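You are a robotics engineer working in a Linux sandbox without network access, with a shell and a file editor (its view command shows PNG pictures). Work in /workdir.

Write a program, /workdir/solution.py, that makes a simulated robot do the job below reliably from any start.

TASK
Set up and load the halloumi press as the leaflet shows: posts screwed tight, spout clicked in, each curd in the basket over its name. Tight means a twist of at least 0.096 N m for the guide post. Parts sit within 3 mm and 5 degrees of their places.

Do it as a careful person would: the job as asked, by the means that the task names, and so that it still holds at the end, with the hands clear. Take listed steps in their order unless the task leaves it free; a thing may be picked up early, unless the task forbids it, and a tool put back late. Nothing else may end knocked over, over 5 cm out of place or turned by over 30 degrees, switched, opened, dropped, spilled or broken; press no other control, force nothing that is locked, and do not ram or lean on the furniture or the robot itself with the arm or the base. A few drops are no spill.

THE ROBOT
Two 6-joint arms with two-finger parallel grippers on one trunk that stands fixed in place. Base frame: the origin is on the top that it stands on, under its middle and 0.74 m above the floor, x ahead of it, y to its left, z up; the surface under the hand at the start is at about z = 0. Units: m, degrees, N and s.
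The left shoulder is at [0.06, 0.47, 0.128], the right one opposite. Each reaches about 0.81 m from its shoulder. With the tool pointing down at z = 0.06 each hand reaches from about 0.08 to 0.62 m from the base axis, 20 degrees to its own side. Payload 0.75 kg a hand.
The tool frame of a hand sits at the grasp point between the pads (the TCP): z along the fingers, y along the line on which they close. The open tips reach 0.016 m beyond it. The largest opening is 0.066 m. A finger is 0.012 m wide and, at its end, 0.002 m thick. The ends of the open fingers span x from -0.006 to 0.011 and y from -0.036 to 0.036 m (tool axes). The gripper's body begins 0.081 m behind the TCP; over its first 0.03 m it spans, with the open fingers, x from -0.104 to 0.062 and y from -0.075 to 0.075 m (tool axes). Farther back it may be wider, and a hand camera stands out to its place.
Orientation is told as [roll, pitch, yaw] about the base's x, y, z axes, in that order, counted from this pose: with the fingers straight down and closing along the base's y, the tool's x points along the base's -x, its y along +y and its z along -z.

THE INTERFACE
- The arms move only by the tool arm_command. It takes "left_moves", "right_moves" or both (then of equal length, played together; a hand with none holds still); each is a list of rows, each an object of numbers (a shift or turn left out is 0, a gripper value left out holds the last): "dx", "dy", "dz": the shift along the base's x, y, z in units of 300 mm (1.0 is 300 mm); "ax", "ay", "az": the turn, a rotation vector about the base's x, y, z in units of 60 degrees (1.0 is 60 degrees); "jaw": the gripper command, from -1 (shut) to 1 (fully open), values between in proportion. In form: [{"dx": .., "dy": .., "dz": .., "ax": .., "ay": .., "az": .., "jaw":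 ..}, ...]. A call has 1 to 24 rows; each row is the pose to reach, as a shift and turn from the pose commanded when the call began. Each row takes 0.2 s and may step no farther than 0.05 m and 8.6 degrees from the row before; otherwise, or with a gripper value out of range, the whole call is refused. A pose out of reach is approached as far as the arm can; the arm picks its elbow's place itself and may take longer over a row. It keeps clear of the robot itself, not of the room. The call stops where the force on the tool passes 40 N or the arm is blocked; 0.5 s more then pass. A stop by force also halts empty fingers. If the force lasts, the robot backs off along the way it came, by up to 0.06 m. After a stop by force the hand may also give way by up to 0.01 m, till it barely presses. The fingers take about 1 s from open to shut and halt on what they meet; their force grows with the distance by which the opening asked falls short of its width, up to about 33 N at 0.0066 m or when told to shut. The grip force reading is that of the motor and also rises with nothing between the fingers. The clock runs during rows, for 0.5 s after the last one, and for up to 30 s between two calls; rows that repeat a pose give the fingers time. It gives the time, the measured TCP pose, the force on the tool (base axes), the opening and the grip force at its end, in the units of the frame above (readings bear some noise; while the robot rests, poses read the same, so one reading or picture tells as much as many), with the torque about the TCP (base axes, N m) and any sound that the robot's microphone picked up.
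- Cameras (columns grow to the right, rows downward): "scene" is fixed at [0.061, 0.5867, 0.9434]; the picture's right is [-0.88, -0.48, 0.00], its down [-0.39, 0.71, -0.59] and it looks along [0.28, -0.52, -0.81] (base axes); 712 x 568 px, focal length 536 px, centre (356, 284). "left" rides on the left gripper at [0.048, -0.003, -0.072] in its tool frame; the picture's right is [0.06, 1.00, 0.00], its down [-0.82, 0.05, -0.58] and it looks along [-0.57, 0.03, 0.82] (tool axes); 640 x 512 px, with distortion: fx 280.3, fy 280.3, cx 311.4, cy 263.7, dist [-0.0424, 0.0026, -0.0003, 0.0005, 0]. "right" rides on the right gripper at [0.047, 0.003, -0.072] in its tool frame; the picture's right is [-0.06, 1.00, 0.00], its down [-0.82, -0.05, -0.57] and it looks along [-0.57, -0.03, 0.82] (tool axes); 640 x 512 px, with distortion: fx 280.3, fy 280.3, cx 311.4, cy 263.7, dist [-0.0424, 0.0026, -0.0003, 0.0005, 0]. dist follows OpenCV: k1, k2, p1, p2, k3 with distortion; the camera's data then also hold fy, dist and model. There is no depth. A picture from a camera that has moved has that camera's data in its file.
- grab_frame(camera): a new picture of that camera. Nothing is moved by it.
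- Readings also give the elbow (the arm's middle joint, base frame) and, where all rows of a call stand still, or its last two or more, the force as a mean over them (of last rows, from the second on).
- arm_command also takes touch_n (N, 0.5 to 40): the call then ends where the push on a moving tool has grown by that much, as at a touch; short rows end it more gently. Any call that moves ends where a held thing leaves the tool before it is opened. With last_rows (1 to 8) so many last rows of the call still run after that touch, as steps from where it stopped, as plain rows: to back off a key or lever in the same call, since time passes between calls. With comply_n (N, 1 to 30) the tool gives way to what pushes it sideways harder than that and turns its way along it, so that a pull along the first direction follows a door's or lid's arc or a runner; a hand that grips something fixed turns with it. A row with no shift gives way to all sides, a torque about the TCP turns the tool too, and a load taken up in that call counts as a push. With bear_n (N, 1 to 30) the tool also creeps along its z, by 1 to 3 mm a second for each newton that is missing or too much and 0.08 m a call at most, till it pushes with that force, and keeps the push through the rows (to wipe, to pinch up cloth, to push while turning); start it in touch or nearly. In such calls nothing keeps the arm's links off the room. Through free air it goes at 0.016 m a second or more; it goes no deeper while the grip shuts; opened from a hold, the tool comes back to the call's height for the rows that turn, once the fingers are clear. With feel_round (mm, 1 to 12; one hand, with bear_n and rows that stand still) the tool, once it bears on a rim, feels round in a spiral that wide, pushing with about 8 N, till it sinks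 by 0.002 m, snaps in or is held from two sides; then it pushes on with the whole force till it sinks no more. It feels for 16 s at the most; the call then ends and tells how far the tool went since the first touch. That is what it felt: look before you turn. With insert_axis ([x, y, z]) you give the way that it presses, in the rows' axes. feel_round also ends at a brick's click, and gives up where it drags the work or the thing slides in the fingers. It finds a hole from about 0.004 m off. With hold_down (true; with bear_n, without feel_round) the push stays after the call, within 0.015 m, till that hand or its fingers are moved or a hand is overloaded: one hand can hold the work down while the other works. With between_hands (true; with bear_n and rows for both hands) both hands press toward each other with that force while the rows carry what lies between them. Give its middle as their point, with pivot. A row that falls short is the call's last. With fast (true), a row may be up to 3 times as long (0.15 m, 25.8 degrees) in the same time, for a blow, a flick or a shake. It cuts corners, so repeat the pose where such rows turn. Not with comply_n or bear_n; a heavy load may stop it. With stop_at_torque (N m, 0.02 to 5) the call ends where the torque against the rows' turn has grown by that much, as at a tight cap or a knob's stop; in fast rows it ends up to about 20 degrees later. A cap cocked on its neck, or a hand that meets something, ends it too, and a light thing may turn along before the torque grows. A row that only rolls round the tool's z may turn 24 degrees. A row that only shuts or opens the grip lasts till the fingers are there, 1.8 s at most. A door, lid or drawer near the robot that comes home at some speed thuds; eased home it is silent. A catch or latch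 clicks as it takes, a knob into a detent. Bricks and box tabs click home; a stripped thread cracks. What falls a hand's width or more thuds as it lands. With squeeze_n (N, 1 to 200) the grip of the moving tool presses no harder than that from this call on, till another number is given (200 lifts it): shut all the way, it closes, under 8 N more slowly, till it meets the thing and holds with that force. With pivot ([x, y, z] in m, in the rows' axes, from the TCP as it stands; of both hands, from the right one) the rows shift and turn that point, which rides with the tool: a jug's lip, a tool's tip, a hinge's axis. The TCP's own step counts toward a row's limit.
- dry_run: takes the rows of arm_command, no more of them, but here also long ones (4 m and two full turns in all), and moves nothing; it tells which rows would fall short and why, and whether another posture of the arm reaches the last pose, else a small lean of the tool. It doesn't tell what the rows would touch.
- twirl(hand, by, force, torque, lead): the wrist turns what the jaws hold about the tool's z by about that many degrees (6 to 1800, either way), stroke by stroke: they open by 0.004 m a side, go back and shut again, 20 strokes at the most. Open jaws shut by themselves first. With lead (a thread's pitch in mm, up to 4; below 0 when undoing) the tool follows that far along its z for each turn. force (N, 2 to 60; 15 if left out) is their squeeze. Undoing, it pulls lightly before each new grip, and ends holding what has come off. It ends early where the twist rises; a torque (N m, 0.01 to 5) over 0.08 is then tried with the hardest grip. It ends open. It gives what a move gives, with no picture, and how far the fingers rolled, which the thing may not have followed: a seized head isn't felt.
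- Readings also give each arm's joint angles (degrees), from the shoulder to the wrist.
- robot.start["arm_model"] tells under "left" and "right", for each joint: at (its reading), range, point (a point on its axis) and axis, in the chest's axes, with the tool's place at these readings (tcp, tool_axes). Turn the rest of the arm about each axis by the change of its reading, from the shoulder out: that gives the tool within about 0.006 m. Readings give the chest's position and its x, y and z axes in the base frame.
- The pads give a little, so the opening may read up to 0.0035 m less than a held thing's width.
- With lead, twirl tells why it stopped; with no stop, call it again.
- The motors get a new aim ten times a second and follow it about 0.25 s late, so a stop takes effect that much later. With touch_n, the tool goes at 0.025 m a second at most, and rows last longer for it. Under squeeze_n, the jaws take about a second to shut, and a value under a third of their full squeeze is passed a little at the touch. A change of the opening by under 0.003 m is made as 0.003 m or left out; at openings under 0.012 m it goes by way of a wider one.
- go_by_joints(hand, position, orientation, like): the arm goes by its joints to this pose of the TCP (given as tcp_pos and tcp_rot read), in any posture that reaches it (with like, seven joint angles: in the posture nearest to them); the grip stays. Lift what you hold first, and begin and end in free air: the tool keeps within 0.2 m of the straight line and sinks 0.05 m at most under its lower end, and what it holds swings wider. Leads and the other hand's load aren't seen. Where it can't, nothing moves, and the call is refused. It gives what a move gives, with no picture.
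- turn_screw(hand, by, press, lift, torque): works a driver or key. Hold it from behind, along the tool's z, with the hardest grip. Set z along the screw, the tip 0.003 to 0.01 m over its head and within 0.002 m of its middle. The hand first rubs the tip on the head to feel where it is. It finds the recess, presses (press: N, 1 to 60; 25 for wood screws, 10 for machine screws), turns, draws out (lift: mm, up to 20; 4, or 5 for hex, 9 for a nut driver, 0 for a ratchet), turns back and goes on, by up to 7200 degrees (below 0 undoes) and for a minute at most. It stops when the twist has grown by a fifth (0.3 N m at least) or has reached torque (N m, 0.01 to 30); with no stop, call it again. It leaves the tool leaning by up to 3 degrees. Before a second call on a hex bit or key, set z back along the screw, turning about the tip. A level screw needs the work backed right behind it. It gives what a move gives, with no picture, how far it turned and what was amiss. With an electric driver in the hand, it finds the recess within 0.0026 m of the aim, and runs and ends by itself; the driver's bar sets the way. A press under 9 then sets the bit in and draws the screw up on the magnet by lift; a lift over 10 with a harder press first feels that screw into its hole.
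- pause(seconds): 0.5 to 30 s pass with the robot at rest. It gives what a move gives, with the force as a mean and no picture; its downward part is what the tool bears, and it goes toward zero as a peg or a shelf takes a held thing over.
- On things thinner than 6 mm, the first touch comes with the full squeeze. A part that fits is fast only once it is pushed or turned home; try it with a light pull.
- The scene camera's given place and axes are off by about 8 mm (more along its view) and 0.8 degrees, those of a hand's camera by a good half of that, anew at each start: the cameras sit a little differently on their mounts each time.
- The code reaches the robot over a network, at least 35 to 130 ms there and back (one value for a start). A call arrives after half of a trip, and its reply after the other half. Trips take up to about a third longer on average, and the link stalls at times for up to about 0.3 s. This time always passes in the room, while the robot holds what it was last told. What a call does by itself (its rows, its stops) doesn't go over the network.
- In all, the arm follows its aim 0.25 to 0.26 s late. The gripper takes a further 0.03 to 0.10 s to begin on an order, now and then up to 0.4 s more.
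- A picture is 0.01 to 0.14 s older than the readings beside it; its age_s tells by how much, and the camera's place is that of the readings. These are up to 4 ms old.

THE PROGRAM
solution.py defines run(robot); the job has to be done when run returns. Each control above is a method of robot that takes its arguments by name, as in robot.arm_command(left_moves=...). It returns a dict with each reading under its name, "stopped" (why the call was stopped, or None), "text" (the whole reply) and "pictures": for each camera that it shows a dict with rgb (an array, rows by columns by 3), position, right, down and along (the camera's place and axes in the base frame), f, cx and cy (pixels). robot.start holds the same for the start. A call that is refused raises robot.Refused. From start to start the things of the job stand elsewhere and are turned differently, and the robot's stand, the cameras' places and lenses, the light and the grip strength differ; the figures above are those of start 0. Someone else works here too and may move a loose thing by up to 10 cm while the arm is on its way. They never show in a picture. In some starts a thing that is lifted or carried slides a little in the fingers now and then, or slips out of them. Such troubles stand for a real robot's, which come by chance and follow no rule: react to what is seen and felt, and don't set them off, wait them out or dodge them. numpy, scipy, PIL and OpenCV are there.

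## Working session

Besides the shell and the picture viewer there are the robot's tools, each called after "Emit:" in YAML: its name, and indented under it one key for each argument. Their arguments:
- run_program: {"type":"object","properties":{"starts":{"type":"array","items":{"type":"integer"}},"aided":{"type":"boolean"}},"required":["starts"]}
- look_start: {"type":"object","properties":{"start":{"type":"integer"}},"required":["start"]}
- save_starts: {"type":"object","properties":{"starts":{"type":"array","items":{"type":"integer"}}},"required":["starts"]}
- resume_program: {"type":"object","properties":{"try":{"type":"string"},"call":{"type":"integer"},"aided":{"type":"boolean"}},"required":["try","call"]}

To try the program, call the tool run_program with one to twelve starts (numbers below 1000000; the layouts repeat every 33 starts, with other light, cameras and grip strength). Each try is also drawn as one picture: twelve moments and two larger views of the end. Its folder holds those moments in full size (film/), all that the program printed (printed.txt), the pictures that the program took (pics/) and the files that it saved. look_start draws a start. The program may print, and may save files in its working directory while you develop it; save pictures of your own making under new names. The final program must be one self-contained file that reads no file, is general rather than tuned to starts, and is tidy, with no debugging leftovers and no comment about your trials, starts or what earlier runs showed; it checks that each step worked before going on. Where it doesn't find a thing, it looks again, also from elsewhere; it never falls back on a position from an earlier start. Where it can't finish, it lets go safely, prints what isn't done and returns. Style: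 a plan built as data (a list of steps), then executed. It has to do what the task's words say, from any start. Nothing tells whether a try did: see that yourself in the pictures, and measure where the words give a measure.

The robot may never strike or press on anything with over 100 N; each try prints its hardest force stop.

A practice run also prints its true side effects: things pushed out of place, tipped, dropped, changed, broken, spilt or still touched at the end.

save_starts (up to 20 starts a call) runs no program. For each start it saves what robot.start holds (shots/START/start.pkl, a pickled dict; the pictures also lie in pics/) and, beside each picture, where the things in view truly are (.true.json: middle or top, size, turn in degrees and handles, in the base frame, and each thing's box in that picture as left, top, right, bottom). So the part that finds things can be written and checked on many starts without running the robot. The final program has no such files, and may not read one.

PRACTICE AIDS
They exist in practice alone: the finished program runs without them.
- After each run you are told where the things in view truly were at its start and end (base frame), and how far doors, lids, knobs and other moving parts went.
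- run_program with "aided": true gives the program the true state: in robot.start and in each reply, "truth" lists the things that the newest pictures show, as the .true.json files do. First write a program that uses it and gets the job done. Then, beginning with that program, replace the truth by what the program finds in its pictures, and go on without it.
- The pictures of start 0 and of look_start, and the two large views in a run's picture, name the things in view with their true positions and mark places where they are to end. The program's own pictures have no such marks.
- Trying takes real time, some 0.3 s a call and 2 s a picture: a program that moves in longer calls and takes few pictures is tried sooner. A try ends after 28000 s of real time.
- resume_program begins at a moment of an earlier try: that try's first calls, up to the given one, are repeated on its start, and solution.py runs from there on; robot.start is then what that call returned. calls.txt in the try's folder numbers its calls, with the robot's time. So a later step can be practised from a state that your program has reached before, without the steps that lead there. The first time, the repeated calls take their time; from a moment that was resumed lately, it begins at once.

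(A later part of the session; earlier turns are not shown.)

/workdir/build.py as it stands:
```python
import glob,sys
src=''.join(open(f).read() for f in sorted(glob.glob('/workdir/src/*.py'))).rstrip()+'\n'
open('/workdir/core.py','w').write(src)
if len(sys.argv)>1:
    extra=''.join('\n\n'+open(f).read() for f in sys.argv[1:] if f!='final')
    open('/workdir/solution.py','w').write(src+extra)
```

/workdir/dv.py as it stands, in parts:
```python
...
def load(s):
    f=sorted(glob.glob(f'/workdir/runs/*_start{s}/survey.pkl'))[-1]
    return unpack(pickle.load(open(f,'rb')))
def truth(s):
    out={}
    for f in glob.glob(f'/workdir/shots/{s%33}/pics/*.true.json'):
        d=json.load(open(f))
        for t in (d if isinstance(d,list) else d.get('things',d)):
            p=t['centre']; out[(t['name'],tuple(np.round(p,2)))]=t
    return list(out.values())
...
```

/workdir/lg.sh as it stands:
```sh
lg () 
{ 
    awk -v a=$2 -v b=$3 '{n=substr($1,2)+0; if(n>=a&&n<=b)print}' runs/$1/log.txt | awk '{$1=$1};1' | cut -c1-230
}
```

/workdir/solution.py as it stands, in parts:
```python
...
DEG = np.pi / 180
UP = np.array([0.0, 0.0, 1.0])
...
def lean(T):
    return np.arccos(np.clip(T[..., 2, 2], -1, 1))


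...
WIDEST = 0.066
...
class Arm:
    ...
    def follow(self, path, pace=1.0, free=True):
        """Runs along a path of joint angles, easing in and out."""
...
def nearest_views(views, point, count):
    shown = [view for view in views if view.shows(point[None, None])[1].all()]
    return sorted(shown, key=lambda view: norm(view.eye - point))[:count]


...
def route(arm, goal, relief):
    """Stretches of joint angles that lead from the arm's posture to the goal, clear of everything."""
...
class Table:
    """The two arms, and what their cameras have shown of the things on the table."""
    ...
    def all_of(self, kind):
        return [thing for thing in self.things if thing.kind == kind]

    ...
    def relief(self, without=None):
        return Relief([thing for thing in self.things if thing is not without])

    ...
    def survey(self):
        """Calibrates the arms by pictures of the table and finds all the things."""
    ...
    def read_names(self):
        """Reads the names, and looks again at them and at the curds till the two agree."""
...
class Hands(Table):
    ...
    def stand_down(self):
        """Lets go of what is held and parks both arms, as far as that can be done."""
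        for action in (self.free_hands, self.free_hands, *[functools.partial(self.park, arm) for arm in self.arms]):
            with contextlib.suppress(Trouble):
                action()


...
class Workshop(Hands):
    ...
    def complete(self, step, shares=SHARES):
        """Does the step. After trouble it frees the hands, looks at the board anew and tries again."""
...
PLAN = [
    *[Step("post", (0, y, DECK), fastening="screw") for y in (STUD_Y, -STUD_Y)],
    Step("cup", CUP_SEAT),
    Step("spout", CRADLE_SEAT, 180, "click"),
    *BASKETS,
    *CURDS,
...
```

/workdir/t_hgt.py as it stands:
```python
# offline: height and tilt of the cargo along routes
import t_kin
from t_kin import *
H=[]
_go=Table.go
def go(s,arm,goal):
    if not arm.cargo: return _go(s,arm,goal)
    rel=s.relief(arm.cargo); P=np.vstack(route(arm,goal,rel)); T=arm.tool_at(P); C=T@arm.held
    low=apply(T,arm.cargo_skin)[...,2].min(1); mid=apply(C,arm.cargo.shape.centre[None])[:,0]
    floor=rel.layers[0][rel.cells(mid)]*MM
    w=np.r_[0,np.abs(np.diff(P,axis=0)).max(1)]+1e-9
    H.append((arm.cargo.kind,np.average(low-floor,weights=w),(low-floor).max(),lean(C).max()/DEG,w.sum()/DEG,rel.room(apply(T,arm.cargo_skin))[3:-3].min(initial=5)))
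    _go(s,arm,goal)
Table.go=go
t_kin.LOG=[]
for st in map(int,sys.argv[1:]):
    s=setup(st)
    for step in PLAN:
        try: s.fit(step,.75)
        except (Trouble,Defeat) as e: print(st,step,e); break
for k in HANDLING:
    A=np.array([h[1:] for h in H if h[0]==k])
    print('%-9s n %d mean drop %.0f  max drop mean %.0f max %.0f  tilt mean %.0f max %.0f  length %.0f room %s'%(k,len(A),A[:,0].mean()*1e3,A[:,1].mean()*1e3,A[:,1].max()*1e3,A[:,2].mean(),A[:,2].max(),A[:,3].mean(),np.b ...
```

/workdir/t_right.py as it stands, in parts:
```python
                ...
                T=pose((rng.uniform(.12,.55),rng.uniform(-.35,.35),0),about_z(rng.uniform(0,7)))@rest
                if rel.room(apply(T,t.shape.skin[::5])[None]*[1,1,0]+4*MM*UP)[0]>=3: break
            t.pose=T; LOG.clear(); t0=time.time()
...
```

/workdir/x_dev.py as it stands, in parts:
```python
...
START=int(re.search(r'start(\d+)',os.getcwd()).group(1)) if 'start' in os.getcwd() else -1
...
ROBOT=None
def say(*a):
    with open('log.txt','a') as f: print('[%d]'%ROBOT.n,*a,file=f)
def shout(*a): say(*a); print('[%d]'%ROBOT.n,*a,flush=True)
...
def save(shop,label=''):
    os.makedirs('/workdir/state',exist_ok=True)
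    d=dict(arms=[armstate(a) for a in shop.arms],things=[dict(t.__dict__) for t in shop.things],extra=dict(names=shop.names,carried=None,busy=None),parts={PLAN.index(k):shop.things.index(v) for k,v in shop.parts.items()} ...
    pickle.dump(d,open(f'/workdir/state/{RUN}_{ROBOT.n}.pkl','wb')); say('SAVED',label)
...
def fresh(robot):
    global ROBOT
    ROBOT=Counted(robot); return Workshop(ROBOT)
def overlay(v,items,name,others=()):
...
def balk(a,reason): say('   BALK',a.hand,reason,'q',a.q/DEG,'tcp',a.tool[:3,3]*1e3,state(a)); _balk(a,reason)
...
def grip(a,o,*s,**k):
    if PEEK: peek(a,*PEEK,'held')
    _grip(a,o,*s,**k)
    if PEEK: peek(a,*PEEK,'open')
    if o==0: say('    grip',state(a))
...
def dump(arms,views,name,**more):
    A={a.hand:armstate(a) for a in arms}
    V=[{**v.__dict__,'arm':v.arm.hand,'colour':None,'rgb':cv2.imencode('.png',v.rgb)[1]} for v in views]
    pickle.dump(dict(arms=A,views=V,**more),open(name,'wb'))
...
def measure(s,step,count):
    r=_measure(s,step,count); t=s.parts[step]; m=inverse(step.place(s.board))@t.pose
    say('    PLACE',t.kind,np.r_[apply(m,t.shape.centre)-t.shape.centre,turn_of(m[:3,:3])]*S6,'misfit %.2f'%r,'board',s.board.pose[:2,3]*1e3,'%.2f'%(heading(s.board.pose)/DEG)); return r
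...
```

```bash
cd /workdir && sed -i 's/\*\[1,1,0\]+4\*MM\*UP)\[0\]>=3/*[1,1,0]+8*MM*UP)[0]>=3/' t_right.py; export OMP_NUM_THREADS=1 OPENBLAS_NUM_THREADS=1; (timeout 570 python3 t_right.py 1 cup basket curd post > /tmp/a.txt 2>&1 & timeout 570 python3 t_right.py 2 follower weight spout beam > /tmp/b.txt 2>&1; wait); cat /tmp/a.txt /tmp/b.txt
```

```text
cup groups [((0, 0, 41), 12), ((0, 0, 22), 60)] 0s
 rest 1 lean 86
   st15 (0.25 -0.05) R44/42(8) ok 1s
   st16 (0.30 0.03) L4/4(11)>[0.15 0.07]>L38/48(7) ok 4s
   st28 (0.39 0.19) L29/60(11) ok 0s
   st24 (0.32 -0.16) R2/2(11)>[0.28 -0.09]>R38/48(7) ok 4s
 rest 2 lean 180
   st27 (0.13 0.12) L42/52(15)>[0.29 0.01]>R26/60(8) ok 5s
   st21 (0.23 0.19) L54/40(14)>[0.11 0.12]>L32/54(7) ok 5s
   st28 (0.31 -0.09) R42/52(16)>[0.20 -0.16]>L44/42(8) ok 6s
   st27 (0.25 0.05) R54/40(15)>[0.13 -0.12]>R26/60(8) ok 5s
basket groups [((0, 0, 32), 12), ((0, 0, 18), 60)] 0s
 rest 1 lean 84
   st29 (0.28 -0.08) R29/54(7) ok 1s
   st0 (0.33 0.33) L29/54(7) ok 1s
   st16 (0.31 -0.20) R0/0(11)>[0.05 -0.15]>L30/54(7) ok 5s
   st12 (0.25 0.35) L17/66(8) ok 1s
 rest 2 lean 180
   st7 (0.31 -0.09) R36/61(15)>[0.14 -0.14]>R29/54(7) ok 5s
   st26 (0.22 0.04) L36/61(16)>[0.22 0.08]>L29/54(7) ok 5s
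   st22 (0.38 -0.15) R6/6(20)>[0.28 -0.06]>L54/42(15)>[0.12 0.08]>R24/60(7) ok 9s
   st26 (0.35 -0.03) R12/12(20)>[0.20 0.06]>L54/42(15)>[0.22 0.08]>L30/54(7) ok 8s
curd groups [((0, 0, 42), 12), ((0, 0, 23), 60)] 0s
 rest 1 lean 85
   st9 (0.41 -0.24) R31/54(7) ok 1s
   st4 (0.16 -0.20) R25/60(10) ok 1s
   st1 (0.48 -0.31) R19/66(8) ok 0s
   st16 (0.15 0.33) L31/54(8) ok 1s
 rest 2 lean 180
   st31 (0.37 0.33) L42/53(16)>[0.12 0.13]>R43/42(7) ok 5s
   st31 (0.15 -0.31) R42/53(15)>[0.13 -0.18]>R31/54(7) ok 4s
   st30 (0.15 0.10) R36/59(17)>[0.17 -0.14]>L25/60(7) ok 4s
   st12 (0.28 0.09) R36/59(18)>[0.27 -0.02]>L25/60(7) ok 4s
post groups [((0, 0, 45), 55), ((0, 0, 75), 60), ((0, 0, 32), 32), ((0, 0, 65), 48), ((0, 0, 100), 45)] 0s
 rest 0 lean 0
   st6 (0.47 0.30) L12/12(4) ok 1s
   st14 (0.17 0.33) L12/12(4) ok 1s
   st17 (0.27 0.31) L54/54(9) ok 1s
   st0 (0.32 0.10) R30/30(5) ok 1s
follower groups [((0, 0, 23), 12), ((0, 0, 24), 36), ((0, 0, 4), 60)] 0s
 rest 1 lean 124
   st27 (0.38 0.16)  FAIL no hand can bring the follower to its place 5s
   st29 (0.30 0.09) L14/14(15)>[0.22 0.02]>L40/84(10) ok 6s
   st28 (0.26 0.30) L46/78(10) ok 1s
   st18 (0.17 -0.28) R42/84(12) ok 0s
 rest 2 lean 180
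   st14 (0.29 0.01) R18/38(15)>[0.28 -0.10]>R52/72(10) ok 7s
   st15 (0.29 0.33) L30/26(15)>[0.19 0.17]>R46/78(10) ok 7s
   st3 (0.30 -0.21) R36/20(15)>[0.22 0.00]>R52/72(10) ok 7s
   st16 (0.33 0.08) L30/26(14)>[0.22 0.19]>L51/72(9) ok 7s
weight groups [((0, 0, 22), 12), ((0, 0, 15), 60)] 0s
 rest 1 lean 90
   st14 (0.25 0.30) L24/66(8) ok 1s
   st2 (0.17 -0.31) R30/60(7) ok 1s
   st11 (0.38 -0.29) R6/6(11)>[0.17 -0.12]>L42/48(7) ok 4s
   st2 (0.36 -0.15) R28/24(14)>[0.14 -0.14]>R42/48(7) ok 4s
spout groups [((12, 0, 13), 24), ((12, 0, 13), 24), ((12, 0, 13), 24), ((12, 0, 13), 24), ((12, 0, 13), 24), ((12, 0, 13), 24), ((14, 0, 8), 120), ((16, -10, 8), 120), ((16, 10, 8), 120)] 0s
 rest 1 lean 90
   st19 (0.17 0.33) L12/12(12)>[0.08 -0.10]>R48/42(8) ok 9s
   st0 (0.19 0.01) L0/0(12)>[0.19 0.12]>L36/54(8) ok 8s
   st2 (0.17 -0.21) R36/54(8) ok 0s
   st16 (0.15 0.17) L30/60(8) ok 1s
 rest 2 lean 175
   st23 (0.20 -0.02) R1/1(27)>[0.28 -0.09]>R53/42(21)>[0.19 -0.15]>R6/84(11) ok 15s
   st23 (0.19 -0.05) R5/5(27)>[0.28 -0.09]>R53/42(21)>[0.19 -0.15]>R6/84(11) ok 14s
   st26 (0.35 -0.05) R13/13(29)>[0.24 0.07]>L53/42(19)>[0.19 0.12]>L30/60(8) ok 14s
   st32 (0.52 -0.10) R19/19(39)>[0.08 0.10]>L41/54(32)>[0.52 0.00]>R54/36(18)>[0.08 -0.09]>R0/0(9) ok 21s
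 rest 3 lean 90
   st5 (0.24 -0.06) L12/12(21)>[0.32 0.15]>L36/54(16)>[0.24 0.15]>L36/54(8) ok 13s
   st7 (0.20 -0.14) R48/42(17)>[0.11 -0.09]>R36/54(8) ok 7s
   st31 (0.28 0.11) L6/6(19)>[0.17 -0.05]>R42/48(15)>[0.08 -0.10]>L48/42(8) ok 14s
   st24 (0.14 0.02) R0/0(19)>[0.27 -0.04]>R48/42(15)>[0.28 -0.07]>L42/48(8) ok 15s
 rest 4 lean 90
   st12 (0.22 0.28) L0/0(20)>[0.28 0.00]>R54/36(15)>[0.25 -0.07]>L42/48(8) ok 17s
   st14 (0.22 -0.23) R42/48(17)>[0.26 -0.07]>R24/66(9) ok 9s
   st14 (0.35 -0.13) R54/36(15)>[0.20 -0.13]>R36/54(8) ok 8s
   st26 (0.33 0.32) L12/12(21)>[0.17 0.09]>L54/36(16)>[0.17 0.15]>R48/42(9) ok 17s
beam groups [((0, -40, 12), 17), ((0, -20, 12), 17), ((0, 0, 12), 18), ((0, 20, 12), 17), ((0, 40, 12), 17), ((0, -66, 38), 285), ((0, 66, 38), 285), ((0, -66, 32), 62), ((0, 66, 32), 62)] 1s
 rest 1 lean 90
   st20 (0.14 -0.02) R42/48(7) ok 1s
   st4 (0.23 0.29) L30/60(7) ok 1s
   st26 (0.14 0.11) L30/60(7) ok 1s
   st17 (0.13 0.12) L30/60(7) ok 1s
```

```bash
cd /workdir && cat > x_e2.py <<'EOF'
# dev: full runs with truth log; in some starts the harness itself drops things on the way
import random
DROPS={1:[0,1,2,3,4,5],2:[0,2,3,4,5,6],3:[1,2,3,4,7],4:[8,10,12,13,16,17],6:[9,11,14,15,16,18]}.get(START%33,[])
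STEPS=range(len(PLAN)) if not DROPS else range(4,len(PLAN)) if min(DROPS)>=8 else sorted(DROPS)
RND=random.Random(START); NOW=[None]
_go=Table.go
def go(s,arm,goal):
    if not(arm.cargo and NOW[0] in DROPS): return _go(s,arm,goal)
    DROPS.remove(NOW[0]); P=np.vstack(route(arm,goal,s.relief(arm.cargo))); arm.follow(P[:max(3,int(len(P)*RND.uniform(.2,1)))])
    shout('DROP',arm.cargo.kind,arm.cargo.centre*1e3,'lean %.0f'%(lean(arm.cargo.pose)/DEG)); arm.grip(WIDEST); arm.balk('the held thing left the tool')
Table.go=go
_stray=find_stray
def find_stray(t,views,known,middle):
    fits=sorted(_stray(t,views,known,middle),key=lambda f:-f[1])
    for i,(f,m) in enumerate(fits[:3]):
        say('    stray',t.kind,'merit %.2f'%m,f.centre*1e3,'lean %.0f'%(lean(f.pose)/DEG))
        if i==0:
            for v in nearest_views(views,f.centre,2): overlay(v,[(f.shape,f.pose)],'%04d_%s_stray_%d'%(ROBOT.n,t.kind,v.call),known)
    dump([v.arm for v in views],views,'stray_%04d.pkl'%ROBOT.n,thing=dict(t.__dict__),known=[dict(k.__dict__) for k in known],middle=middle)
    return fits
class Logged:
    def __init__(s,r): s.__dict__.update(r=r,start=r.start,Refused=r.Refused)
    def __getattr__(s,k):
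        f=getattr(s.r,k)
        def g(*a,**kw):
            out=f(*a,**kw)
            if out.get('truth'):
                with open('truth.pkl','ab') as o: pickle.dump((ROBOT.n,NOW[0],out['truth']),o)
            return out
        return g
def run(robot):
    shop=fresh(Logged(robot)); shop.survey(); shop.read_names(); say(shop.names,[(t.flavour,t.lost) for t in shop.all_of('curd')])
    test=bool(DROPS)
    try:
        for i in STEPS:
            NOW[0]=i; say('=== STEP',i,PLAN[i].kind); save(shop)
            try: shop.complete(PLAN[i])
            except (Trouble,Defeat) as e:
                shout('GIVEN UP',i,e)
                if not test: return
                shop.stand_down()
                if i>=8: return
                for t in [t for t in shop.things if t.lost]: t.lost=False; shop.parts[PLAN[i]]=t
        NOW[0]=19; save(shop); shout('DONE')
        if not test:
            for i in (12,13,14,15,8,11,2,3): say('FINAL',i,'%.2f'%shop.measure(PLAN[i],2))
    finally: shop.stand_down()
EOF
python3 build.py x_dev.py x_e2.py && python3 -c "
import solution" && echo ok
```

```text
ok
```

Emit:
run_program:
  starts: [1,2,3,4,6,7,18,13,24]
  aided: true

```text
start 1: the program ran to its end; ended at 5179 s after 1612 calls; force stops 0; side effects: none; picture: runs/032_start1/film.png
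truly, at the start (base frame, m): draining board middle [0.437, 0.057, 0.048], turned -87.0 degrees; whey cup middle [0.283, -0.1, 0.023], turned -99.0 degrees; rush basket middle [0.342, 0.306, 0.018], turned -139.0 degrees; plain curd middle [0.278, -0.189, 0.028], turned 23.0 degrees; curd follower middle [0.273, 0.394, 0.015], turned 154.0 degrees; rush basket middle [0.556, 0.487, 0.018], turned 112.0 degrees; mint curd middle [0.109, -0.135, 0.022], turned -20.0 degrees; curd follower middle [0.191, 0.302, 0.015], turned 118.0 degrees; rush basket middle [0.459, 0.32, 0.018], turned 70.0 degrees; plain curd middle [0.551, -0.199, 0.028], turned -87.0 degrees; curd follower middle [0.247, 0.496, 0.015], turned 71.0 degrees; rush basket middle [0.54, 0.295, 0.018], turned -90.0 degrees; chilli curd middle [0.713, -0.363, 0.022], turned -91.0 degrees; curd follower middle [0.663, 0.345, 0.015], turned 114.0 degrees; press beam middle [0.196, 0.036, 0.028], turned -93.0 degrees; press weight middle [0.274, -0.437, 0.015], turned 158.0 degrees
truly, at the end (base frame, m): draining board middle [0.437, 0.057, 0.048], turned -87.0 degrees; whey cup middle [0.386, 0.057, 0.036], turned -85.0 degrees; rush basket middle [0.294, 0.324, 0.018], turned -136.0 degrees; plain curd middle [0.278, -0.189, 0.028], turned 23.0 degrees; curd follower middle [0.273, 0.394, 0.015], turned 154.0 degrees; rush basket middle [0.474, 0.092, 0.103], turned 108.0 degrees; mint curd middle [0.109, -0.135, 0.022], turned -20.0 degrees; curd follower middle [0.191, 0.302, 0.015], turned 118.0 degrees; rush basket middle [0.459, 0.32, 0.018], turned 70.0 degrees; plain curd middle [0.551, -0.199, 0.028], turned -87.0 degrees; curd follower middle [0.247, 0.496, 0.015], turned 71.0 degrees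; rush basket middle [0.534, 0.291, 0.018], turned -87.0 degrees; chilli curd middle [0.713, -0.363, 0.022], turned -91.0 degrees; curd follower middle [0.663, 0.345, 0.015], turned 114.0 degrees; press beam middle [0.196, 0.036, 0.028], turned -93.0 degrees; press weight middle [0.274, -0.437, 0.015], turned 158.0 degrees
[177] TROUBLE step 0 no hand can bring the post to its place
[189] TROUBLE step 0 no hand can bring the post to its place
[201] TROUBLE step 0 no hand can bring the post to its place
[213] TROUBLE step 0 no hand can bring the post to its place
[225] TROUBLE step 0 no hand can bring the post to its place
[225] GIVEN UP 0 no hand can bring the post to its place
[227] TROUBLE step 1 no hand can bring the post to its place
[237] TROUBLE step 1 no hand can bring the post to its place
[249] TROUBLE step 1 no hand can bring the post to its place
[261] TROUBLE step 1 no hand can bring the post to its place
[273] TROUBLE step 1 no hand can bring the post to its place
[285] TROUBLE step 1 no hand can bring the post to its place
[297] TROUBLE step 1 no hand can bring the post to its place
[309] TROUBLE step 1 no hand can bring the post to its place
[321] TROUBLE step 1 no hand can bring the post to its place
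[333] TROUBLE step 1 no hand can bring the post to its place
[333] GIVEN UP 1 no hand can bring the post to its place
[347] DROP cup [362.2  52.6  99.9] lean 0
[348] TROUBLE step 2 the left arm was stopped: the held thing left the tool
[478] TROUBLE step 2 the cup isn't where it was
[549] TROUBLE step 2 the cup isn't where it was
[621] TROUBLE step 2 the cup isn't where it was
[692] TROUBLE step 2 the cup isn't where it was
[764] TROUBLE step 2 the cup isn't where it was
[837] TROUBLE step 2 the cup isn't where it was
[908] TROUBLE step 2 the cup isn't where it was
[979] TROUBLE step 2 the cup isn't where it was
[1052] TROUBLE step 2 the cup isn't where it was
[1052] GIVEN UP 2 the cup isn't where it was
[1066] DROP spout [406.6 103.1 183.8] lean 1
[1067] TROUBLE step 3 the left arm was stopped: the held thing left the tool
[1165] TROUBLE step 3 the spout doesn't click in
[1249] TROUBLE step 4 the left arm has no clear way
[1282] TROUBLE step 4 the left arm has no clear way
[1314] TROUBLE step 4 the left arm has no clear way
[1343] TROUBLE step 4 the left arm has no clear way
[1373] TROUBLE step 4 the left arm has no clear way
[1397] TROUBLE step 4 the basket isn't where it was
[1430] TROUBLE step 4 the left arm has no clear way
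[1459] TROUBLE step 4 the left arm has no clear way
[1491] TROUBLE step 4 the left arm has no clear way
[1522] TROUBLE step 4 the left arm has no clear way
[1522] GIVEN UP 4 the left arm has no clear way
[1546] DROP basket [558.3 330.5 136.9] lean 24
[1547] TROUBLE step 5 the left arm was stopped: the held thing left the tool
[1609] DONE

start 2: the program ran to its end; ended at 2112 s after 797 calls; force stops 0; side effects: none; picture: runs/032_start2/film.png
truly, at the start (base frame, m): draining board middle [0.412, 0.011, 0.048], turned -85.0 degrees; whey cup middle [0.096, 0.039, 0.023], turned -111.0 degrees; rush basket middle [0.418, 0.259, 0.018], turned -3.0 degrees; plain curd middle [0.479, -0.259, 0.028], turned 42.0 degrees; curd follower middle [0.063, 0.262, 0.015], turned -50.0 degrees; rush basket middle [0.214, 0.263, 0.018], turned -60.0 degrees; mint curd middle [0.379, -0.5, 0.022], turned -74.0 degrees; curd follower middle [0.325, 0.335, 0.015], turned -8.0 degrees; rush basket middle [0.284, 0.418, 0.018], turned -57.0 degrees; plain curd middle [0.623, -0.315, 0.022], turned -39.0 degrees; curd follower middle [0.533, 0.438, 0.015], turned -85.0 degrees; rush basket middle [0.737, 0.246, 0.018], turned -34.0 degrees; chilli curd middle [0.308, -0.293, 0.025], turned -120.0 degrees; curd follower middle [0.64, 0.267, 0.015], turned -33.0 degrees; press beam middle [0.225, -0.004, 0.028], turned -89.0 degrees; press weight middle [0.5, -0.405, 0.015], turned 101.0 degrees
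truly, at the end (base frame, m): draining board middle [0.412, 0.013, 0.048], turned -85.0 degrees; whey cup middle [0.347, 0.007, 0.031], turned 50.0 degrees; rush basket middle [0.454, -0.016, 0.103], turned -171.0 degrees; plain curd middle [0.479, -0.259, 0.028], turned 42.0 degrees; curd follower middle [0.063, 0.262, 0.015], turned -50.0 degrees; rush basket middle [0.449, 0.049, 0.103], turned -88.0 degrees; mint curd middle [0.379, -0.5, 0.022], turned -74.0 degrees; curd follower middle [0.325, 0.335, 0.015], turned -8.0 degrees; rush basket middle [0.443, 0.116, 0.103], turned -92.0 degrees; curd follower middle [0.533, 0.438, 0.015], turned -85.0 degrees; chilli curd middle [0.308, -0.293, 0.025], turned -120.0 degrees; curd follower middle [0.64, 0.267, 0.015], turned -33.0 degrees; press beam middle [0.219, -0.005, 0.028], turned -88.0 degrees; press weight middle [0.5, -0.405, 0.015], turned 101.0 degrees; press weight middle [0.256, -0.37, 0.015], turned -170.0 degrees; whey spout middle [0.376, 0.01, 0.074], turned -85.0 degrees
[78] DROP post [429.7 163.9 211.7] lean 0
[79] TROUBLE step 0 the right arm was stopped: the held thing left the tool
[294] DROP cup [321.5   6.2  65. ] lean 0
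[295] TROUBLE step 2 the left arm was stopped: the held thing left the tool
[402] DROP spout [515.7 273.3 142. ] lean 1
[403] TROUBLE step 3 the left arm was stopped: the held thing left the tool
[509] DROP basket [278.7 345.2 166.7] lean 6
[510] TROUBLE step 4 the left arm was stopped: the held thing left the tool
[580] DROP basket [417.7  81.7 245. ] lean 0
[581] TROUBLE step 5 the left arm was stopped: the held thing left the tool
[707] DROP basket [443.3  21.1 240.6] lean 1
[708] TROUBLE step 6 the left arm was stopped: the held thing left the tool
[795] DONE

start 3: the program ran to its end; ended at 3506 s after 1255 calls; force stops 0; side effects: none; picture: runs/032_start3/film.png
truly, at the start (base frame, m): draining board middle [0.428, -0.093, 0.048], turned -91.0 degrees; whey cup middle [0.241, -0.146, 0.023], turned -80.0 degrees; rush basket middle [0.225, 0.245, 0.018], turned 82.0 degrees; plain curd middle [0.539, -0.564, 0.022], turned -144.0 degrees; curd follower middle [0.531, 0.339, 0.015], turned -159.0 degrees; rush basket middle [0.341, 0.203, 0.018], turned 14.0 degrees; mint curd middle [0.421, -0.589, 0.022], turned 5.0 degrees; curd follower middle [0.432, 0.159, 0.015], turned -76.0 degrees; rush basket middle [0.676, 0.175, 0.018], turned -175.0 degrees; curd follower middle [0.32, 0.307, 0.015], turned -59.0 degrees; rush basket middle [0.547, 0.189, 0.018], turned 53.0 degrees; chilli curd middle [0.403, -0.427, 0.022], turned -103.0 degrees; curd follower middle [0.428, 0.289, 0.015], turned -112.0 degrees; press beam middle [0.142, -0.011, 0.028], turned 92.0 degrees; press weight middle [0.379, -0.519, 0.015], turned 9.0 degrees; press weight middle [0.225, -0.423, 0.015], turned 74.0 degrees
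truly, at the end (base frame, m): draining board middle [0.425, -0.097, 0.048], turned -92.0 degrees; whey cup middle [0.359, -0.095, 0.031], turned -51.0 degrees; rush basket middle [0.225, 0.245, 0.018], turned 82.0 degrees; plain curd middle [0.539, -0.564, 0.022], turned -144.0 degrees; curd follower middle [0.531, 0.339, 0.015], turned -159.0 degrees; rush basket middle [0.461, -0.196, 0.103], turned -81.0 degrees; mint curd middle [0.421, -0.589, 0.022], turned 5.0 degrees; curd follower middle [0.432, 0.159, 0.015], turned -76.0 degrees; rush basket middle [0.676, 0.175, 0.018], turned -175.0 degrees; plain curd middle [0.149, -0.239, 0.022], turned 71.0 degrees; curd follower middle [0.32, 0.307, 0.015], turned -59.0 degrees; rush basket middle [0.468, 0.001, 0.103], turned 40.0 degrees; chilli curd middle [0.403, -0.427, 0.022], turned -103.0 degrees; curd follower middle [0.428, 0.289, 0.015], turned -112.0 degrees; press beam middle [0.142, -0.011, 0.028], turned 92.0 degrees; press weight middle [0.379, -0.519, 0.015], turned 9.0 degrees
[131] DROP post [ 502.2 -394.   106.7] lean 75
[132] TROUBLE step 1 the right arm was stopped: the held thing left the tool
[357] DROP cup [ 296.7 -116.2   94.3] lean 9
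[358] TROUBLE step 2 the right arm was stopped: the held thing left the tool
[427] TROUBLE step 3 the spout isn't where it was
[466] DROP spout [283.3 -45.1  92.6] lean 2
[467] TROUBLE step 3 the right arm was stopped: the held thing left the tool
[558] DROP basket [491.   56.6 150.8] lean 3
[559] TROUBLE step 4 the left arm was stopped: the held thing left the tool
[647] DROP basket [424.4 -79.3 165.7] lean 14
[648] TROUBLE step 7 the right arm was stopped: the held thing left the tool
[716] TROUBLE step 7 the basket isn't where it was
[743] TROUBLE step 7 the basket isn't where it was
[796] TROUBLE step 7 the basket isn't where it was
[821] TROUBLE step 7 the basket isn't where it was
[939] TROUBLE step 7 the basket isn't where it was
[962] TROUBLE step 7 the basket isn't where it was
[995] TROUBLE step 7 the basket isn't where it was
[1166] TROUBLE step 7 the basket isn't where it was
[1252] DONE

start 4: the program ran to its end; ended at 2130 s after 712 calls; force stops 0; side effects: none; picture: runs/032_start4/film.png
truly, at the start (base frame, m): draining board middle [0.447, 0.06, 0.048], turned -95.0 degrees; whey cup middle [0.287, -0.054, 0.023], turned -95.0 degrees; rush basket middle [0.109, 0.142, 0.018], turned -1.0 degrees; plain curd middle [0.449, -0.233, 0.026], turned 37.0 degrees; curd follower middle [0.089, 0.226, 0.015], turned 18.0 degrees; rush basket middle [0.353, 0.369, 0.018], turned -127.0 degrees; mint curd middle [0.106, -0.077, 0.022], turned -7.0 degrees; curd follower middle [0.324, 0.448, 0.015], turned -180.0 degrees; rush basket middle [0.673, 0.468, 0.018], turned -138.0 degrees; plain curd middle [0.284, -0.369, 0.022], turned -105.0 degrees; curd follower middle [0.23, 0.454, 0.015], turned -61.0 degrees; rush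 basket middle [0.639, 0.327, 0.018], turned -114.0 degrees; curd follower middle [0.524, 0.332, 0.015], turned 146.0 degrees; press beam middle [0.215, 0.048, 0.028], turned -92.0 degrees; press weight middle [0.397, -0.432, 0.015], turned 64.0 degrees; press weight middle [0.674, -0.366, 0.015], turned 101.0 degrees
truly, at the end (base frame, m): draining board middle [0.447, 0.06, 0.048], turned -95.0 degrees; whey cup middle [0.287, -0.054, 0.023], turned -95.0 degrees; rush basket middle [0.495, 0.155, 0.103], turned 99.0 degrees; plain curd middle [0.495, 0.155, 0.111], turned -54.0 degrees; curd follower middle [0.089, 0.226, 0.015], turned 18.0 degrees; rush basket middle [0.477, -0.043, 0.103], turned 109.0 degrees; mint curd middle [0.489, 0.089, 0.111], turned 94.0 degrees; curd follower middle [0.324, 0.448, 0.015], turned -180.0 degrees; rush basket middle [0.485, 0.023, 0.103], turned 142.0 degrees; plain curd middle [0.34, -0.433, 0.022], turned 174.0 degrees; curd follower middle [0.23, 0.454, 0.015], turned -61.0 degrees; rush basket middle [0.489, 0.09, 0.103], turned -162.0 degrees; chilli curd middle [0.585, -0.355, 0.022], turned 74.0 degrees; press beam middle [0.215, 0.048, 0.028], turned -92.0 degrees; press weight middle [0.397, -0.432, 0.015], turned 64.0 degrees; press weight middle [0.674, -0.366, 0.015], turned 101.0 degrees
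[68] TROUBLE step 4 the basket isn't where it was
[268] DROP curd [ 395.  -135.2  130.1] lean 14
[269] TROUBLE step 8 the right arm was stopped: the held thing left the tool
[486] DROP curd [ 342.8 -372.8  110.9] lean 9
[487] TROUBLE step 10 the right arm was stopped: the held thing left the tool
[523] TROUBLE step 10 no hand can bring the curd to its place
[546] TROUBLE step 10 no hand can bring the curd to its place
[569] TROUBLE step 10 no hand can bring the curd to its place
[592] TROUBLE step 10 no hand can bring the curd to its place
[615] TROUBLE step 10 no hand can bring the curd to its place
[635] TROUBLE step 10 no hand can bring the curd to its place
[658] TROUBLE step 10 no hand can bring the curd to its place
[684] TROUBLE step 10 no hand can bring the curd to its place
[710] TROUBLE step 10 no hand can bring the curd to its place
[710] GIVEN UP 10 no hand can bring the curd to its place

start 6: the program ran to its end; ended at 5254 s after 1816 calls; force stops 0; side effects: none; picture: runs/032_start6/film.png
truly, at the start (base frame, m): draining board middle [0.42, 0.059, 0.048], turned -89.0 degrees; whey cup middle [0.329, -0.295, 0.023], turned 63.0 degrees; rush basket middle [0.466, 0.493, 0.018], turned -3.0 degrees; plain curd middle [0.339, -0.459, 0.022], turned 159.0 degrees; curd follower middle [0.319, 0.506, 0.015], turned -128.0 degrees; rush basket middle [0.31, 0.403, 0.018], turned -96.0 degrees; mint curd middle [0.219, 0.032, 0.022], turned -31.0 degrees; curd follower middle [0.168, 0.275, 0.015], turned -73.0 degrees; rush basket middle [0.248, 0.131, 0.018], turned -49.0 degrees; plain curd middle [0.47, -0.36, 0.022], turned 1.0 degrees; curd follower middle [0.389, 0.318, 0.015], turned -166.0 degrees; rush basket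 middle [0.631, 0.384, 0.018], turned -73.0 degrees; chilli curd middle [0.528, -0.282, 0.022], turned -42.0 degrees; curd follower middle [0.252, 0.264, 0.015], turned -162.0 degrees; press beam middle [0.109, -0.029, 0.028], turned -84.0 degrees; press weight middle [0.265, -0.053, 0.015], turned -19.0 degrees
truly, at the end (base frame, m): draining board middle [0.42, 0.063, 0.048], turned -89.0 degrees; whey cup middle [0.329, -0.295, 0.023], turned 63.0 degrees; rush basket middle [0.46, 0.029, 0.103], turned -136.0 degrees; plain curd middle [0.459, 0.027, 0.111], turned 145.0 degrees; curd follower middle [0.457, 0.161, 0.148], turned 98.0 degrees; rush basket middle [0.457, 0.161, 0.103], turned 145.0 degrees; mint curd middle [0.457, 0.095, 0.111], turned 70.0 degrees; curd follower middle [0.461, -0.039, 0.148], turned -140.0 degrees; rush basket middle [0.461, -0.037, 0.103], turned -66.0 degrees; plain curd middle [0.456, 0.161, 0.111], turned 77.0 degrees; curd follower middle [0.458, 0.095, 0.148], turned -134.0 degrees; rush basket middle [0.458, 0.095, 0.103], turned -161.0 degrees; chilli curd middle [0.461, -0.039, 0.111], turned 44.0 degrees; curd follower middle [0.46, 0.027, 0.148], turned -138.0 degrees; press beam middle [0.459, 0.062, 0.19], turned -90.0 degrees; press weight middle [0.459, 0.128, 0.194], turned -4.0 degrees
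[368] DROP curd [379.8  63.2 161.6] lean 4
[369] TROUBLE step 9 the left arm was stopped: the held thing left the tool
[600] DROP curd [456.3 -40.7 188.9] lean 0
[601] TROUBLE step 11 the right arm was stopped: the held thing left the tool
[756] TROUBLE step 12 the follower doesn't sit in its place
[877] TROUBLE step 13 the follower doesn't sit in its place
[941] TROUBLE step 14 the follower isn't where it was
[992] DROP follower [396.4 136.1 192.5] lean 12
[993] TROUBLE step 14 the left arm was stopped: the held thing left the tool
[1106] DROP follower [211.5 120.7 121.7] lean 14
[1107] TROUBLE step 15 the left arm was stopped: the held thing left the tool
[1158] TROUBLE step 15 the fingers didn't close on the follower
[1297] DROP beam [ 93.9  15.3 234.1] lean 1
[1298] TROUBLE step 16 the left arm was stopped: the held thing left the tool
[1684] DROP weight [ 482.4 -142.   219.6] lean 13
[1685] TROUBLE step 18 the right arm was stopped: the held thing left the tool
[1716] TROUBLE step 18 no hand can bring the weight to its place
[1731] TROUBLE step 18 no hand can bring the weight to its place
[1743] TROUBLE step 18 no hand can bring the weight to its place
[1755] TROUBLE step 18 no hand can bring the weight to its place
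[1765] TROUBLE step 18 no hand can bring the weight to its place
[1777] TROUBLE step 18 no hand can bring the weight to its place
[1789] TROUBLE step 18 no hand can bring the weight to its place
[1801] TROUBLE step 18 no hand can bring the weight to its place
[1813] TROUBLE step 18 no hand can bring the weight to its place
[1813] GIVEN UP 18 no hand can bring the weight to its place

start 7: the program ran to its end; ended at 4295 s after 1670 calls; force stops 0; side effects: none; picture: runs/032_start7/film.png
truly, at the start (base frame, m): draining board middle [0.397, 0.057, 0.048], turned -84.0 degrees; whey cup middle [0.247, -0.293, 0.023], turned -94.0 degrees; rush basket middle [0.217, 0.324, 0.018], turned 36.0 degrees; plain curd middle [0.507, -0.271, 0.022], turned -87.0 degrees; curd follower middle [0.506, 0.458, 0.015], turned 162.0 degrees; rush basket middle [0.074, 0.13, 0.018], turned 42.0 degrees; mint curd middle [0.359, -0.418, 0.022], turned -52.0 degrees; curd follower middle [0.213, 0.471, 0.015], turned -109.0 degrees; rush basket middle [0.327, 0.342, 0.018], turned 146.0 degrees; plain curd middle [0.655, -0.236, 0.022], turned -90.0 degrees; curd follower middle [0.352, 0.492, 0.015], turned 107.0 degrees; rush basket middle [0.629, 0.357, 0.018], turned 25.0 degrees; chilli curd middle [0.125, 0.0, 0.022], turned -43.0 degrees; curd follower middle [0.463, 0.382, 0.015], turned 93.0 degrees; press beam middle [0.24, 0.083, 0.028], turned -89.0 degrees; press weight middle [0.125, -0.229, 0.015], turned -63.0 degrees
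truly, at the end (base frame, m): draining board middle [0.399, 0.056, 0.048], turned -83.0 degrees; whey cup middle [0.334, 0.048, 0.031], turned -72.0 degrees; rush basket middle [0.436, 0.093, 0.103], turned 44.0 degrees; plain curd middle [0.443, 0.027, 0.111], turned 11.0 degrees; curd follower middle [0.443, 0.029, 0.148], turned 47.0 degrees; rush basket middle [0.449, -0.037, 0.103], turned 170.0 degrees; mint curd middle [0.436, 0.093, 0.111], turned -48.0 degrees; curd follower middle [0.451, -0.037, 0.148], turned 17.0 degrees; rush basket middle [0.428, 0.159, 0.103], turned 176.0 degrees; plain curd middle [0.429, 0.159, 0.111], turned -104.0 degrees; curd follower middle [0.434, 0.096, 0.148], turned 160.0 degrees; rush basket middle [0.442, 0.028, 0.103], turned -73.0 degrees; chilli curd middle [0.449, -0.037, 0.111], turned 84.0 degrees; curd follower middle [0.427, 0.162, 0.148], turned 10.0 degrees; press beam middle [0.439, 0.062, 0.19], turned -83.0 degrees; press weight middle [0.432, 0.127, 0.194], turned 34.0 degrees
[753] TROUBLE step 8 the curd doesn't sit in its place
[846] TROUBLE step 9 the right arm has no straight way there
[1265] TROUBLE step 14 the follower doesn't sit in its place
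[1547] DONE

start 18: the program ran to its end; ended at 4483 s after 1777 calls; force stops 0; side effects: none; picture: runs/032_start18/film.png
truly, at the start (base frame, m): draining board middle [0.421, 0.05, 0.048], turned -90.0 degrees; whey cup middle [0.256, -0.051, 0.023], turned -114.0 degrees; rush basket middle [0.251, 0.194, 0.018], turned -116.0 degrees; plain curd middle [0.239, -0.145, 0.026], turned -174.0 degrees; curd follower middle [0.201, 0.389, 0.015], turned -63.0 degrees; rush basket middle [0.359, 0.301, 0.018], turned 170.0 degrees; mint curd middle [0.35, -0.215, 0.028], turned -84.0 degrees; curd follower middle [0.724, 0.432, 0.015], turned 162.0 degrees; rush basket middle [0.464, 0.283, 0.018], turned 167.0 degrees; plain curd middle [0.506, -0.308, 0.022], turned -98.0 degrees; curd follower middle [0.366, 0.387, 0.015], turned 32.0 degrees; rush basket middle [0.458, 0.378, 0.018], turned -110.0 degrees; chilli curd middle [0.128, -0.323, 0.022], turned 58.0 degrees; curd follower middle [0.684, 0.361, 0.015], turned -3.0 degrees; press beam middle [0.153, 0.083, 0.028], turned -85.0 degrees; press weight middle [0.416, -0.327, 0.015], turned -170.0 degrees
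truly, at the end (base frame, m): draining board middle [0.42, 0.049, 0.048], turned -91.0 degrees; whey cup middle [0.355, 0.049, 0.031], turned 5.0 degrees; rush basket middle [0.461, 0.147, 0.103], turned -72.0 degrees; plain curd middle [0.461, 0.148, 0.111], turned -39.0 degrees; curd follower middle [0.459, 0.08, 0.148], turned 116.0 degrees; rush basket middle [0.459, 0.015, 0.103], turned -161.0 degrees; mint curd middle [0.459, 0.079, 0.111], turned 5.0 degrees; curd follower middle [0.456, -0.052, 0.148], turned 130.0 degrees; rush basket middle [0.457, -0.051, 0.103], turned 178.0 degrees; plain curd middle [0.459, 0.015, 0.111], turned -159.0 degrees; curd follower middle [0.462, 0.148, 0.148], turned 17.0 degrees; rush basket middle [0.46, 0.08, 0.103], turned 95.0 degrees; chilli curd middle [0.456, -0.053, 0.111], turned -2.0 degrees; curd follower middle [0.458, 0.016, 0.148], turned -34.0 degrees; press beam middle [0.459, 0.048, 0.19], turned -91.0 degrees; press weight middle [0.461, 0.114, 0.194], turned -50.0 degrees
[978] TROUBLE step 11 the curd isn't where it was
[1119] TROUBLE step 11 the curd doesn't sit in its place
[1268] TROUBLE step 12 the follower doesn't sit in its place
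[1661] DONE

start 13: the program ran to its end; ended at 3964 s after 1594 calls; force stops 0; side effects: none; picture: runs/032_start13/film.png
truly, at the start (base frame, m): draining board middle [0.457, 0.063, 0.048], turned -91.0 degrees; whey cup middle [0.267, -0.01, 0.023], turned -92.0 degrees; rush basket middle [0.621, 0.496, 0.018], turned 74.0 degrees; plain curd middle [0.38, -0.175, 0.028], turned -94.0 degrees; curd follower middle [0.279, 0.144, 0.015], turned -119.0 degrees; rush basket middle [0.345, 0.293, 0.018], turned -99.0 degrees; mint curd middle [0.458, -0.409, 0.022], turned 46.0 degrees; curd follower middle [0.256, 0.37, 0.015], turned 7.0 degrees; rush basket middle [0.507, 0.392, 0.018], turned -23.0 degrees; plain curd middle [0.566, -0.234, 0.026], turned 149.0 degrees; curd follower middle [0.342, 0.423, 0.015], turned 156.0 degrees; rush basket middle [0.463, 0.293, 0.018], turned -93.0 degrees; chilli curd middle [0.4, -0.265, 0.022], turned -63.0 degrees; curd follower middle [0.664, 0.337, 0.015], turned 91.0 degrees; press beam middle [0.142, -0.014, 0.028], turned 110.0 degrees; press weight middle [0.181, -0.342, 0.015], turned -53.0 degrees
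truly, at the end (base frame, m): draining board middle [0.458, 0.063, 0.048], turned -90.0 degrees; whey cup middle [0.392, 0.064, 0.031], turned -106.0 degrees; rush basket middle [0.498, 0.161, 0.103], turned 121.0 degrees; plain curd middle [0.498, 0.161, 0.111], turned -19.0 degrees; curd follower middle [0.497, 0.163, 0.148], turned 91.0 degrees; rush basket middle [0.498, 0.03, 0.103], turned 171.0 degrees; mint curd middle [0.497, 0.095, 0.111], turned -15.0 degrees; curd follower middle [0.497, 0.096, 0.148], turned 82.0 degrees; rush basket middle [0.497, 0.094, 0.103], turned -113.0 degrees; plain curd middle [0.496, 0.029, 0.111], turned -122.0 degrees; curd follower middle [0.496, -0.036, 0.148], turned 171.0 degrees; rush basket middle [0.497, -0.036, 0.103], turned -93.0 degrees; chilli curd middle [0.496, -0.037, 0.111], turned -3.0 degrees; curd follower middle [0.496, 0.031, 0.148], turned 75.0 degrees; press beam middle [0.498, 0.062, 0.19], turned -90.0 degrees; press weight middle [0.497, -0.004, 0.194], turned -157.0 degrees
[498] TROUBLE step 3 the spout doesn't click in
[573] TROUBLE step 4 the basket isn't where it was
[1507] DONE

start 24: the program ran to its end; ended at 4389 s after 1741 calls; force stops 0; side effects: none; picture: runs/032_start24/film.png
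truly, at the start (base frame, m): draining board middle [0.448, 0.012, 0.048], turned -86.0 degrees; whey cup middle [0.287, 0.16, 0.023], turned 11.0 degrees; rush basket middle [0.044, 0.209, 0.018], turned -117.0 degrees; plain curd middle [0.262, -0.328, 0.026], turned -151.0 degrees; curd follower middle [0.232, 0.418, 0.015], turned -103.0 degrees; rush basket middle [0.283, 0.245, 0.018], turned 79.0 degrees; mint curd middle [0.132, -0.179, 0.022], turned -174.0 degrees; curd follower middle [0.456, 0.362, 0.015], turned 96.0 degrees; rush basket middle [0.435, 0.274, 0.018], turned -114.0 degrees; plain curd middle [0.528, -0.45, 0.022], turned -3.0 degrees; curd follower middle [0.533, 0.356, 0.015], turned -159.0 degrees; rush basket middle [0.455, 0.444, 0.018], turned 94.0 degrees; chilli curd middle [0.443, -0.419, 0.022], turned 178.0 degrees; curd follower middle [0.532, 0.243, 0.015], turned -78.0 degrees; press beam middle [0.215, 0.016, 0.028], turned -88.0 degrees; press weight middle [0.234, -0.453, 0.015], turned -21.0 degrees
truly, at the end (base frame, m): draining board middle [0.449, 0.016, 0.048], turned -85.0 degrees; whey cup middle [0.385, 0.01, 0.031], turned -42.0 degrees; rush basket middle [0.481, 0.117, 0.103], turned 128.0 degrees; plain curd middle [0.48, 0.118, 0.111], turned -10.0 degrees; curd follower middle [0.497, -0.08, 0.148], turned -38.0 degrees; rush basket middle [0.486, 0.051, 0.103], turned 129.0 degrees; mint curd middle [0.486, 0.052, 0.111], turned -94.0 degrees; curd follower middle [0.481, 0.119, 0.148], turned 162.0 degrees; rush basket middle [0.49, -0.015, 0.103], turned -94.0 degrees; plain curd middle [0.492, -0.015, 0.111], turned -71.0 degrees; curd follower middle [0.486, 0.052, 0.148], turned 86.0 degrees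; rush basket middle [0.497, -0.08, 0.103], turned -19.0 degrees; chilli curd middle [0.497, -0.08, 0.111], turned -86.0 degrees; curd follower middle [0.491, -0.012, 0.148], turned -43.0 degrees; press beam middle [0.489, 0.02, 0.19], turned -85.0 degrees; press weight middle [0.495, -0.045, 0.194], turned 134.0 degrees
[783] TROUBLE step 9 the curd isn't where it was
[1129] TROUBLE step 12 the follower doesn't sit in its place
[1320] TROUBLE step 14 the follower doesn't sit in its place
[1643] DONE
```

```bash
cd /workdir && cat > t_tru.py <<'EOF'
import pickle,sys,numpy as np
np.set_printoptions(precision=1,suppress=True,linewidth=200)
def recs(run):
    f=open(f'/workdir/runs/{run}/truth.pkl','rb')
    while True:
        try: yield pickle.load(f)
        except EOFError: return
if __name__=='__main__':
    for r in recs(sys.argv[1]):
        if r[0]>int(sys.argv[2]): print(r[0],r[1]); [print(t) for t in r[2]]; break
EOF
python3 t_tru.py 032_start7 1400
```

```text
1401 16
{'name': 'draining board', 'centre': [0.399, 0.056, 0.048], 'size': [0.36, 0.199, 0.096], 'yaw': -83.0, 'tilt': 0, 'foot_top_z': [0.0, 0.096]}
{'name': 'whey cup', 'centre': [0.334, 0.048, 0.031], 'size': [0.052, 0.052, 0.046], 'yaw': -72.0, 'tilt': 0, 'foot_top_z': [0.008, 0.054]}
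{'name': 'rush basket', 'centre': [0.436, 0.093, 0.103], 'size': [0.058, 0.057, 0.036], 'yaw': 44.0, 'tilt': 0, 'foot_top_z': [0.085, 0.121]}
{'name': 'plain curd', 'centre': [0.443, 0.027, 0.111], 'size': [0.048, 0.048, 0.044], 'yaw': 11.0, 'tilt': 0, 'foot_top_z': [0.089, 0.133]}
{'name': 'curd follower', 'centre': [0.442, 0.027, 0.148], 'size': [0.047, 0.047, 0.03], 'yaw': 47.0, 'tilt': 0, 'foot_top_z': [0.133, 0.163]}
{'name': 'rush basket', 'centre': [0.449, -0.037, 0.103], 'size': [0.058, 0.057, 0.036], 'yaw': 170.0, 'tilt': 0, 'foot_top_z': [0.085, 0.121]}
{'name': 'mint curd', 'centre': [0.435, 0.093, 0.111], 'size': [0.048, 0.048, 0.044], 'yaw': -48.0, 'tilt': 0, 'foot_top_z': [0.089, 0.133]}
{'name': 'curd follower', 'centre': [0.45, -0.037, 0.148], 'size': [0.047, 0.047, 0.03], 'yaw': 18.0, 'tilt': 0, 'foot_top_z': [0.133, 0.163]}
{'name': 'rush basket', 'centre': [0.428, 0.159, 0.103], 'size': [0.058, 0.057, 0.036], 'yaw': 176.0, 'tilt': 0, 'foot_top_z': [0.085, 0.121]}
{'name': 'plain curd', 'centre': [0.429, 0.159, 0.111], 'size': [0.048, 0.048, 0.044], 'yaw': -104.0, 'tilt': 0, 'foot_top_z': [0.089, 0.133]}
{'name': 'curd follower', 'centre': [0.434, 0.094, 0.148], 'size': [0.047, 0.047, 0.03], 'yaw': 160.0, 'tilt': 0, 'foot_top_z': [0.133, 0.163]}
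{'name': 'rush basket', 'centre': [0.442, 0.028, 0.103], 'size': [0.058, 0.057, 0.036], 'yaw': -73.0, 'tilt': 0, 'foot_top_z': [0.085, 0.121]}
{'name': 'chilli curd', 'centre': [0.45, -0.037, 0.111], 'size': [0.048, 0.048, 0.044], 'yaw': 84.0, 'tilt': 0, 'foot_top_z': [0.089, 0.133]}
{'name': 'curd follower', 'centre': [0.427, 0.16, 0.148], 'size': [0.047, 0.047, 0.03], 'yaw': 10.0, 'tilt': 0, 'foot_top_z': [0.133, 0.163]}
{'name': 'press beam', 'centre': [0.24, 0.083, 0.028], 'size': [0.352, 0.036, 0.055], 'yaw': -89.0, 'tilt': 0, 'foot_top_z': [0.0, 0.055]}
{'name': 'press weight', 'centre': [0.125, -0.229, 0.015], 'size': [0.05, 0.05, 0.03], 'yaw': -63.0, 'tilt': 0, 'foot_top_z': [0.0, 0.03]}
```

```bash
cd /workdir && . ./lg.sh; lg 032_start1 0 180 | head -90
```

```text
[57] calibrated 0.17
[65] {99: 'plain', 33: 'mint', -33: 'plain', -99: 'chilli'} [('plain', False), ('plain', False), ('chilli', False), ('mint', False)]
[65] === STEP 0 post
[65] SAVED
[65] post [ 556.7 -317.7 13.1] right tilt 28/66 pinch [ 0. 0. 45.] cost 12.3 -> [270. 55. 0.]
[71] sight post found 0.96 moved [-0.3 -0.6 0.6 0. -0. -0. ]
[71] merit 1.04
[72] settle [ 0.4 -0.1 0.5] -> [ 0.4 -0.1 0.5 0. 0. -0.1] in 0
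[73] sight post found 0.90 moved [-0.1 -0.6 0.9 -0. -0. 0. ]
[73] merit 0.88
[76] settle [ 0.7 -0.4 -2.3] -> [-0.2 -0.1 -0.6 0.1 0. -0. ] in 2
[77] grip w 16.7 f 33.0 F [ 1.7 -0.6 0.2] M [0.05, 0.08, 0.05]
[79] fit_in_hand post found 0.92 moved [0.3 0.1 1.2 0. 0.1 0. ]
[80] DROP post [ 525.8 -214.2 127.3] lean 94
[81] BALK right the held thing left the tool q [21.2 22. 82.8 28.7 56.9 85.5] tcp [ 521.3 -205.1 136.6] w 65.9 f 0.0 F [ 3.5 0.7 -1.1] M [0.1, -0.08, 0.0]
[81] TROUBLE step 0 the right arm was stopped: the held thing left the tool
[81] -- free_hands
[84] -- locate_board
[96] locate_board board found 0.81 moved [ 0.1 -0.4 0.4 -0. -0. 0. ]
[96] locate_board board found 0.79 moved [-0.1 0. 0.4 -0. -0. -0. ]
[96] -- find_again post
[109] stray post merit 0.47 [465.8 -78.4 97.2] lean 96
[109] stray post merit 0.42 [482.9 -99.5 99.8] lean 85
[109] stray post merit 0.35 [456.2 -94.6 104.8] lean 96
[120] stray post merit 0.37 [ 534.8 -122.9 103.6] lean 93
[120] stray post merit 0.31 [ 702.9 -355. 68.2] lean 5
[120] stray post merit 0.29 [ 536.1 -149. 67.4] lean 8
[130] stray post merit 1.00 [ 359. -321.5 12.6] lean 94
[130] stray post merit 0.48 [ 396.2 -260. 18. ] lean 91
[130] stray post merit 0.39 [ 355.2 -337.9 13.8] lean 80
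[130] TROUBLE step 0 no hand can bring the post to its place
[130] -- free_hands
[130] -- locate_board
[141] locate_board board found 0.72 moved [-0.1 0.1 0.4 -0. -0. 0. ]
[141] locate_board board found 0.73 moved [-0. 0.1 0.4 -0. -0. -0. ]
[141] TROUBLE step 0 no hand can bring the post to its place
[141] -- free_hands
[141] -- locate_board
[153] locate_board board found 0.76 moved [-0. 0.1 0.3 0. -0. -0. ]
[153] locate_board board found 0.76 moved [-0. -0. 0.3 0. -0. 0. ]
[153] TROUBLE step 0 no hand can bring the post to its place
[153] -- free_hands
[153] -- locate_board
[165] locate_board board found 0.77 moved [-0.3 -0. 0.4 0. -0. 0. ]
[165] locate_board board found 0.78 moved [-0.1 -0. 0.4 0. -0. 0. ]
[165] TROUBLE step 0 no hand can bring the post to its place
[165] -- free_hands
[165] -- locate_board
[177] locate_board board found 0.77 moved [ 0.1 -0. 0.4 0. -0. 0. ]
[177] locate_board board found 0.78 moved [-0.1 -0.1 0.4 0. -0. -0. ]
[177] TROUBLE step 0 no hand can bring the post to its place
[177] -- free_hands
[177] -- locate_board
```

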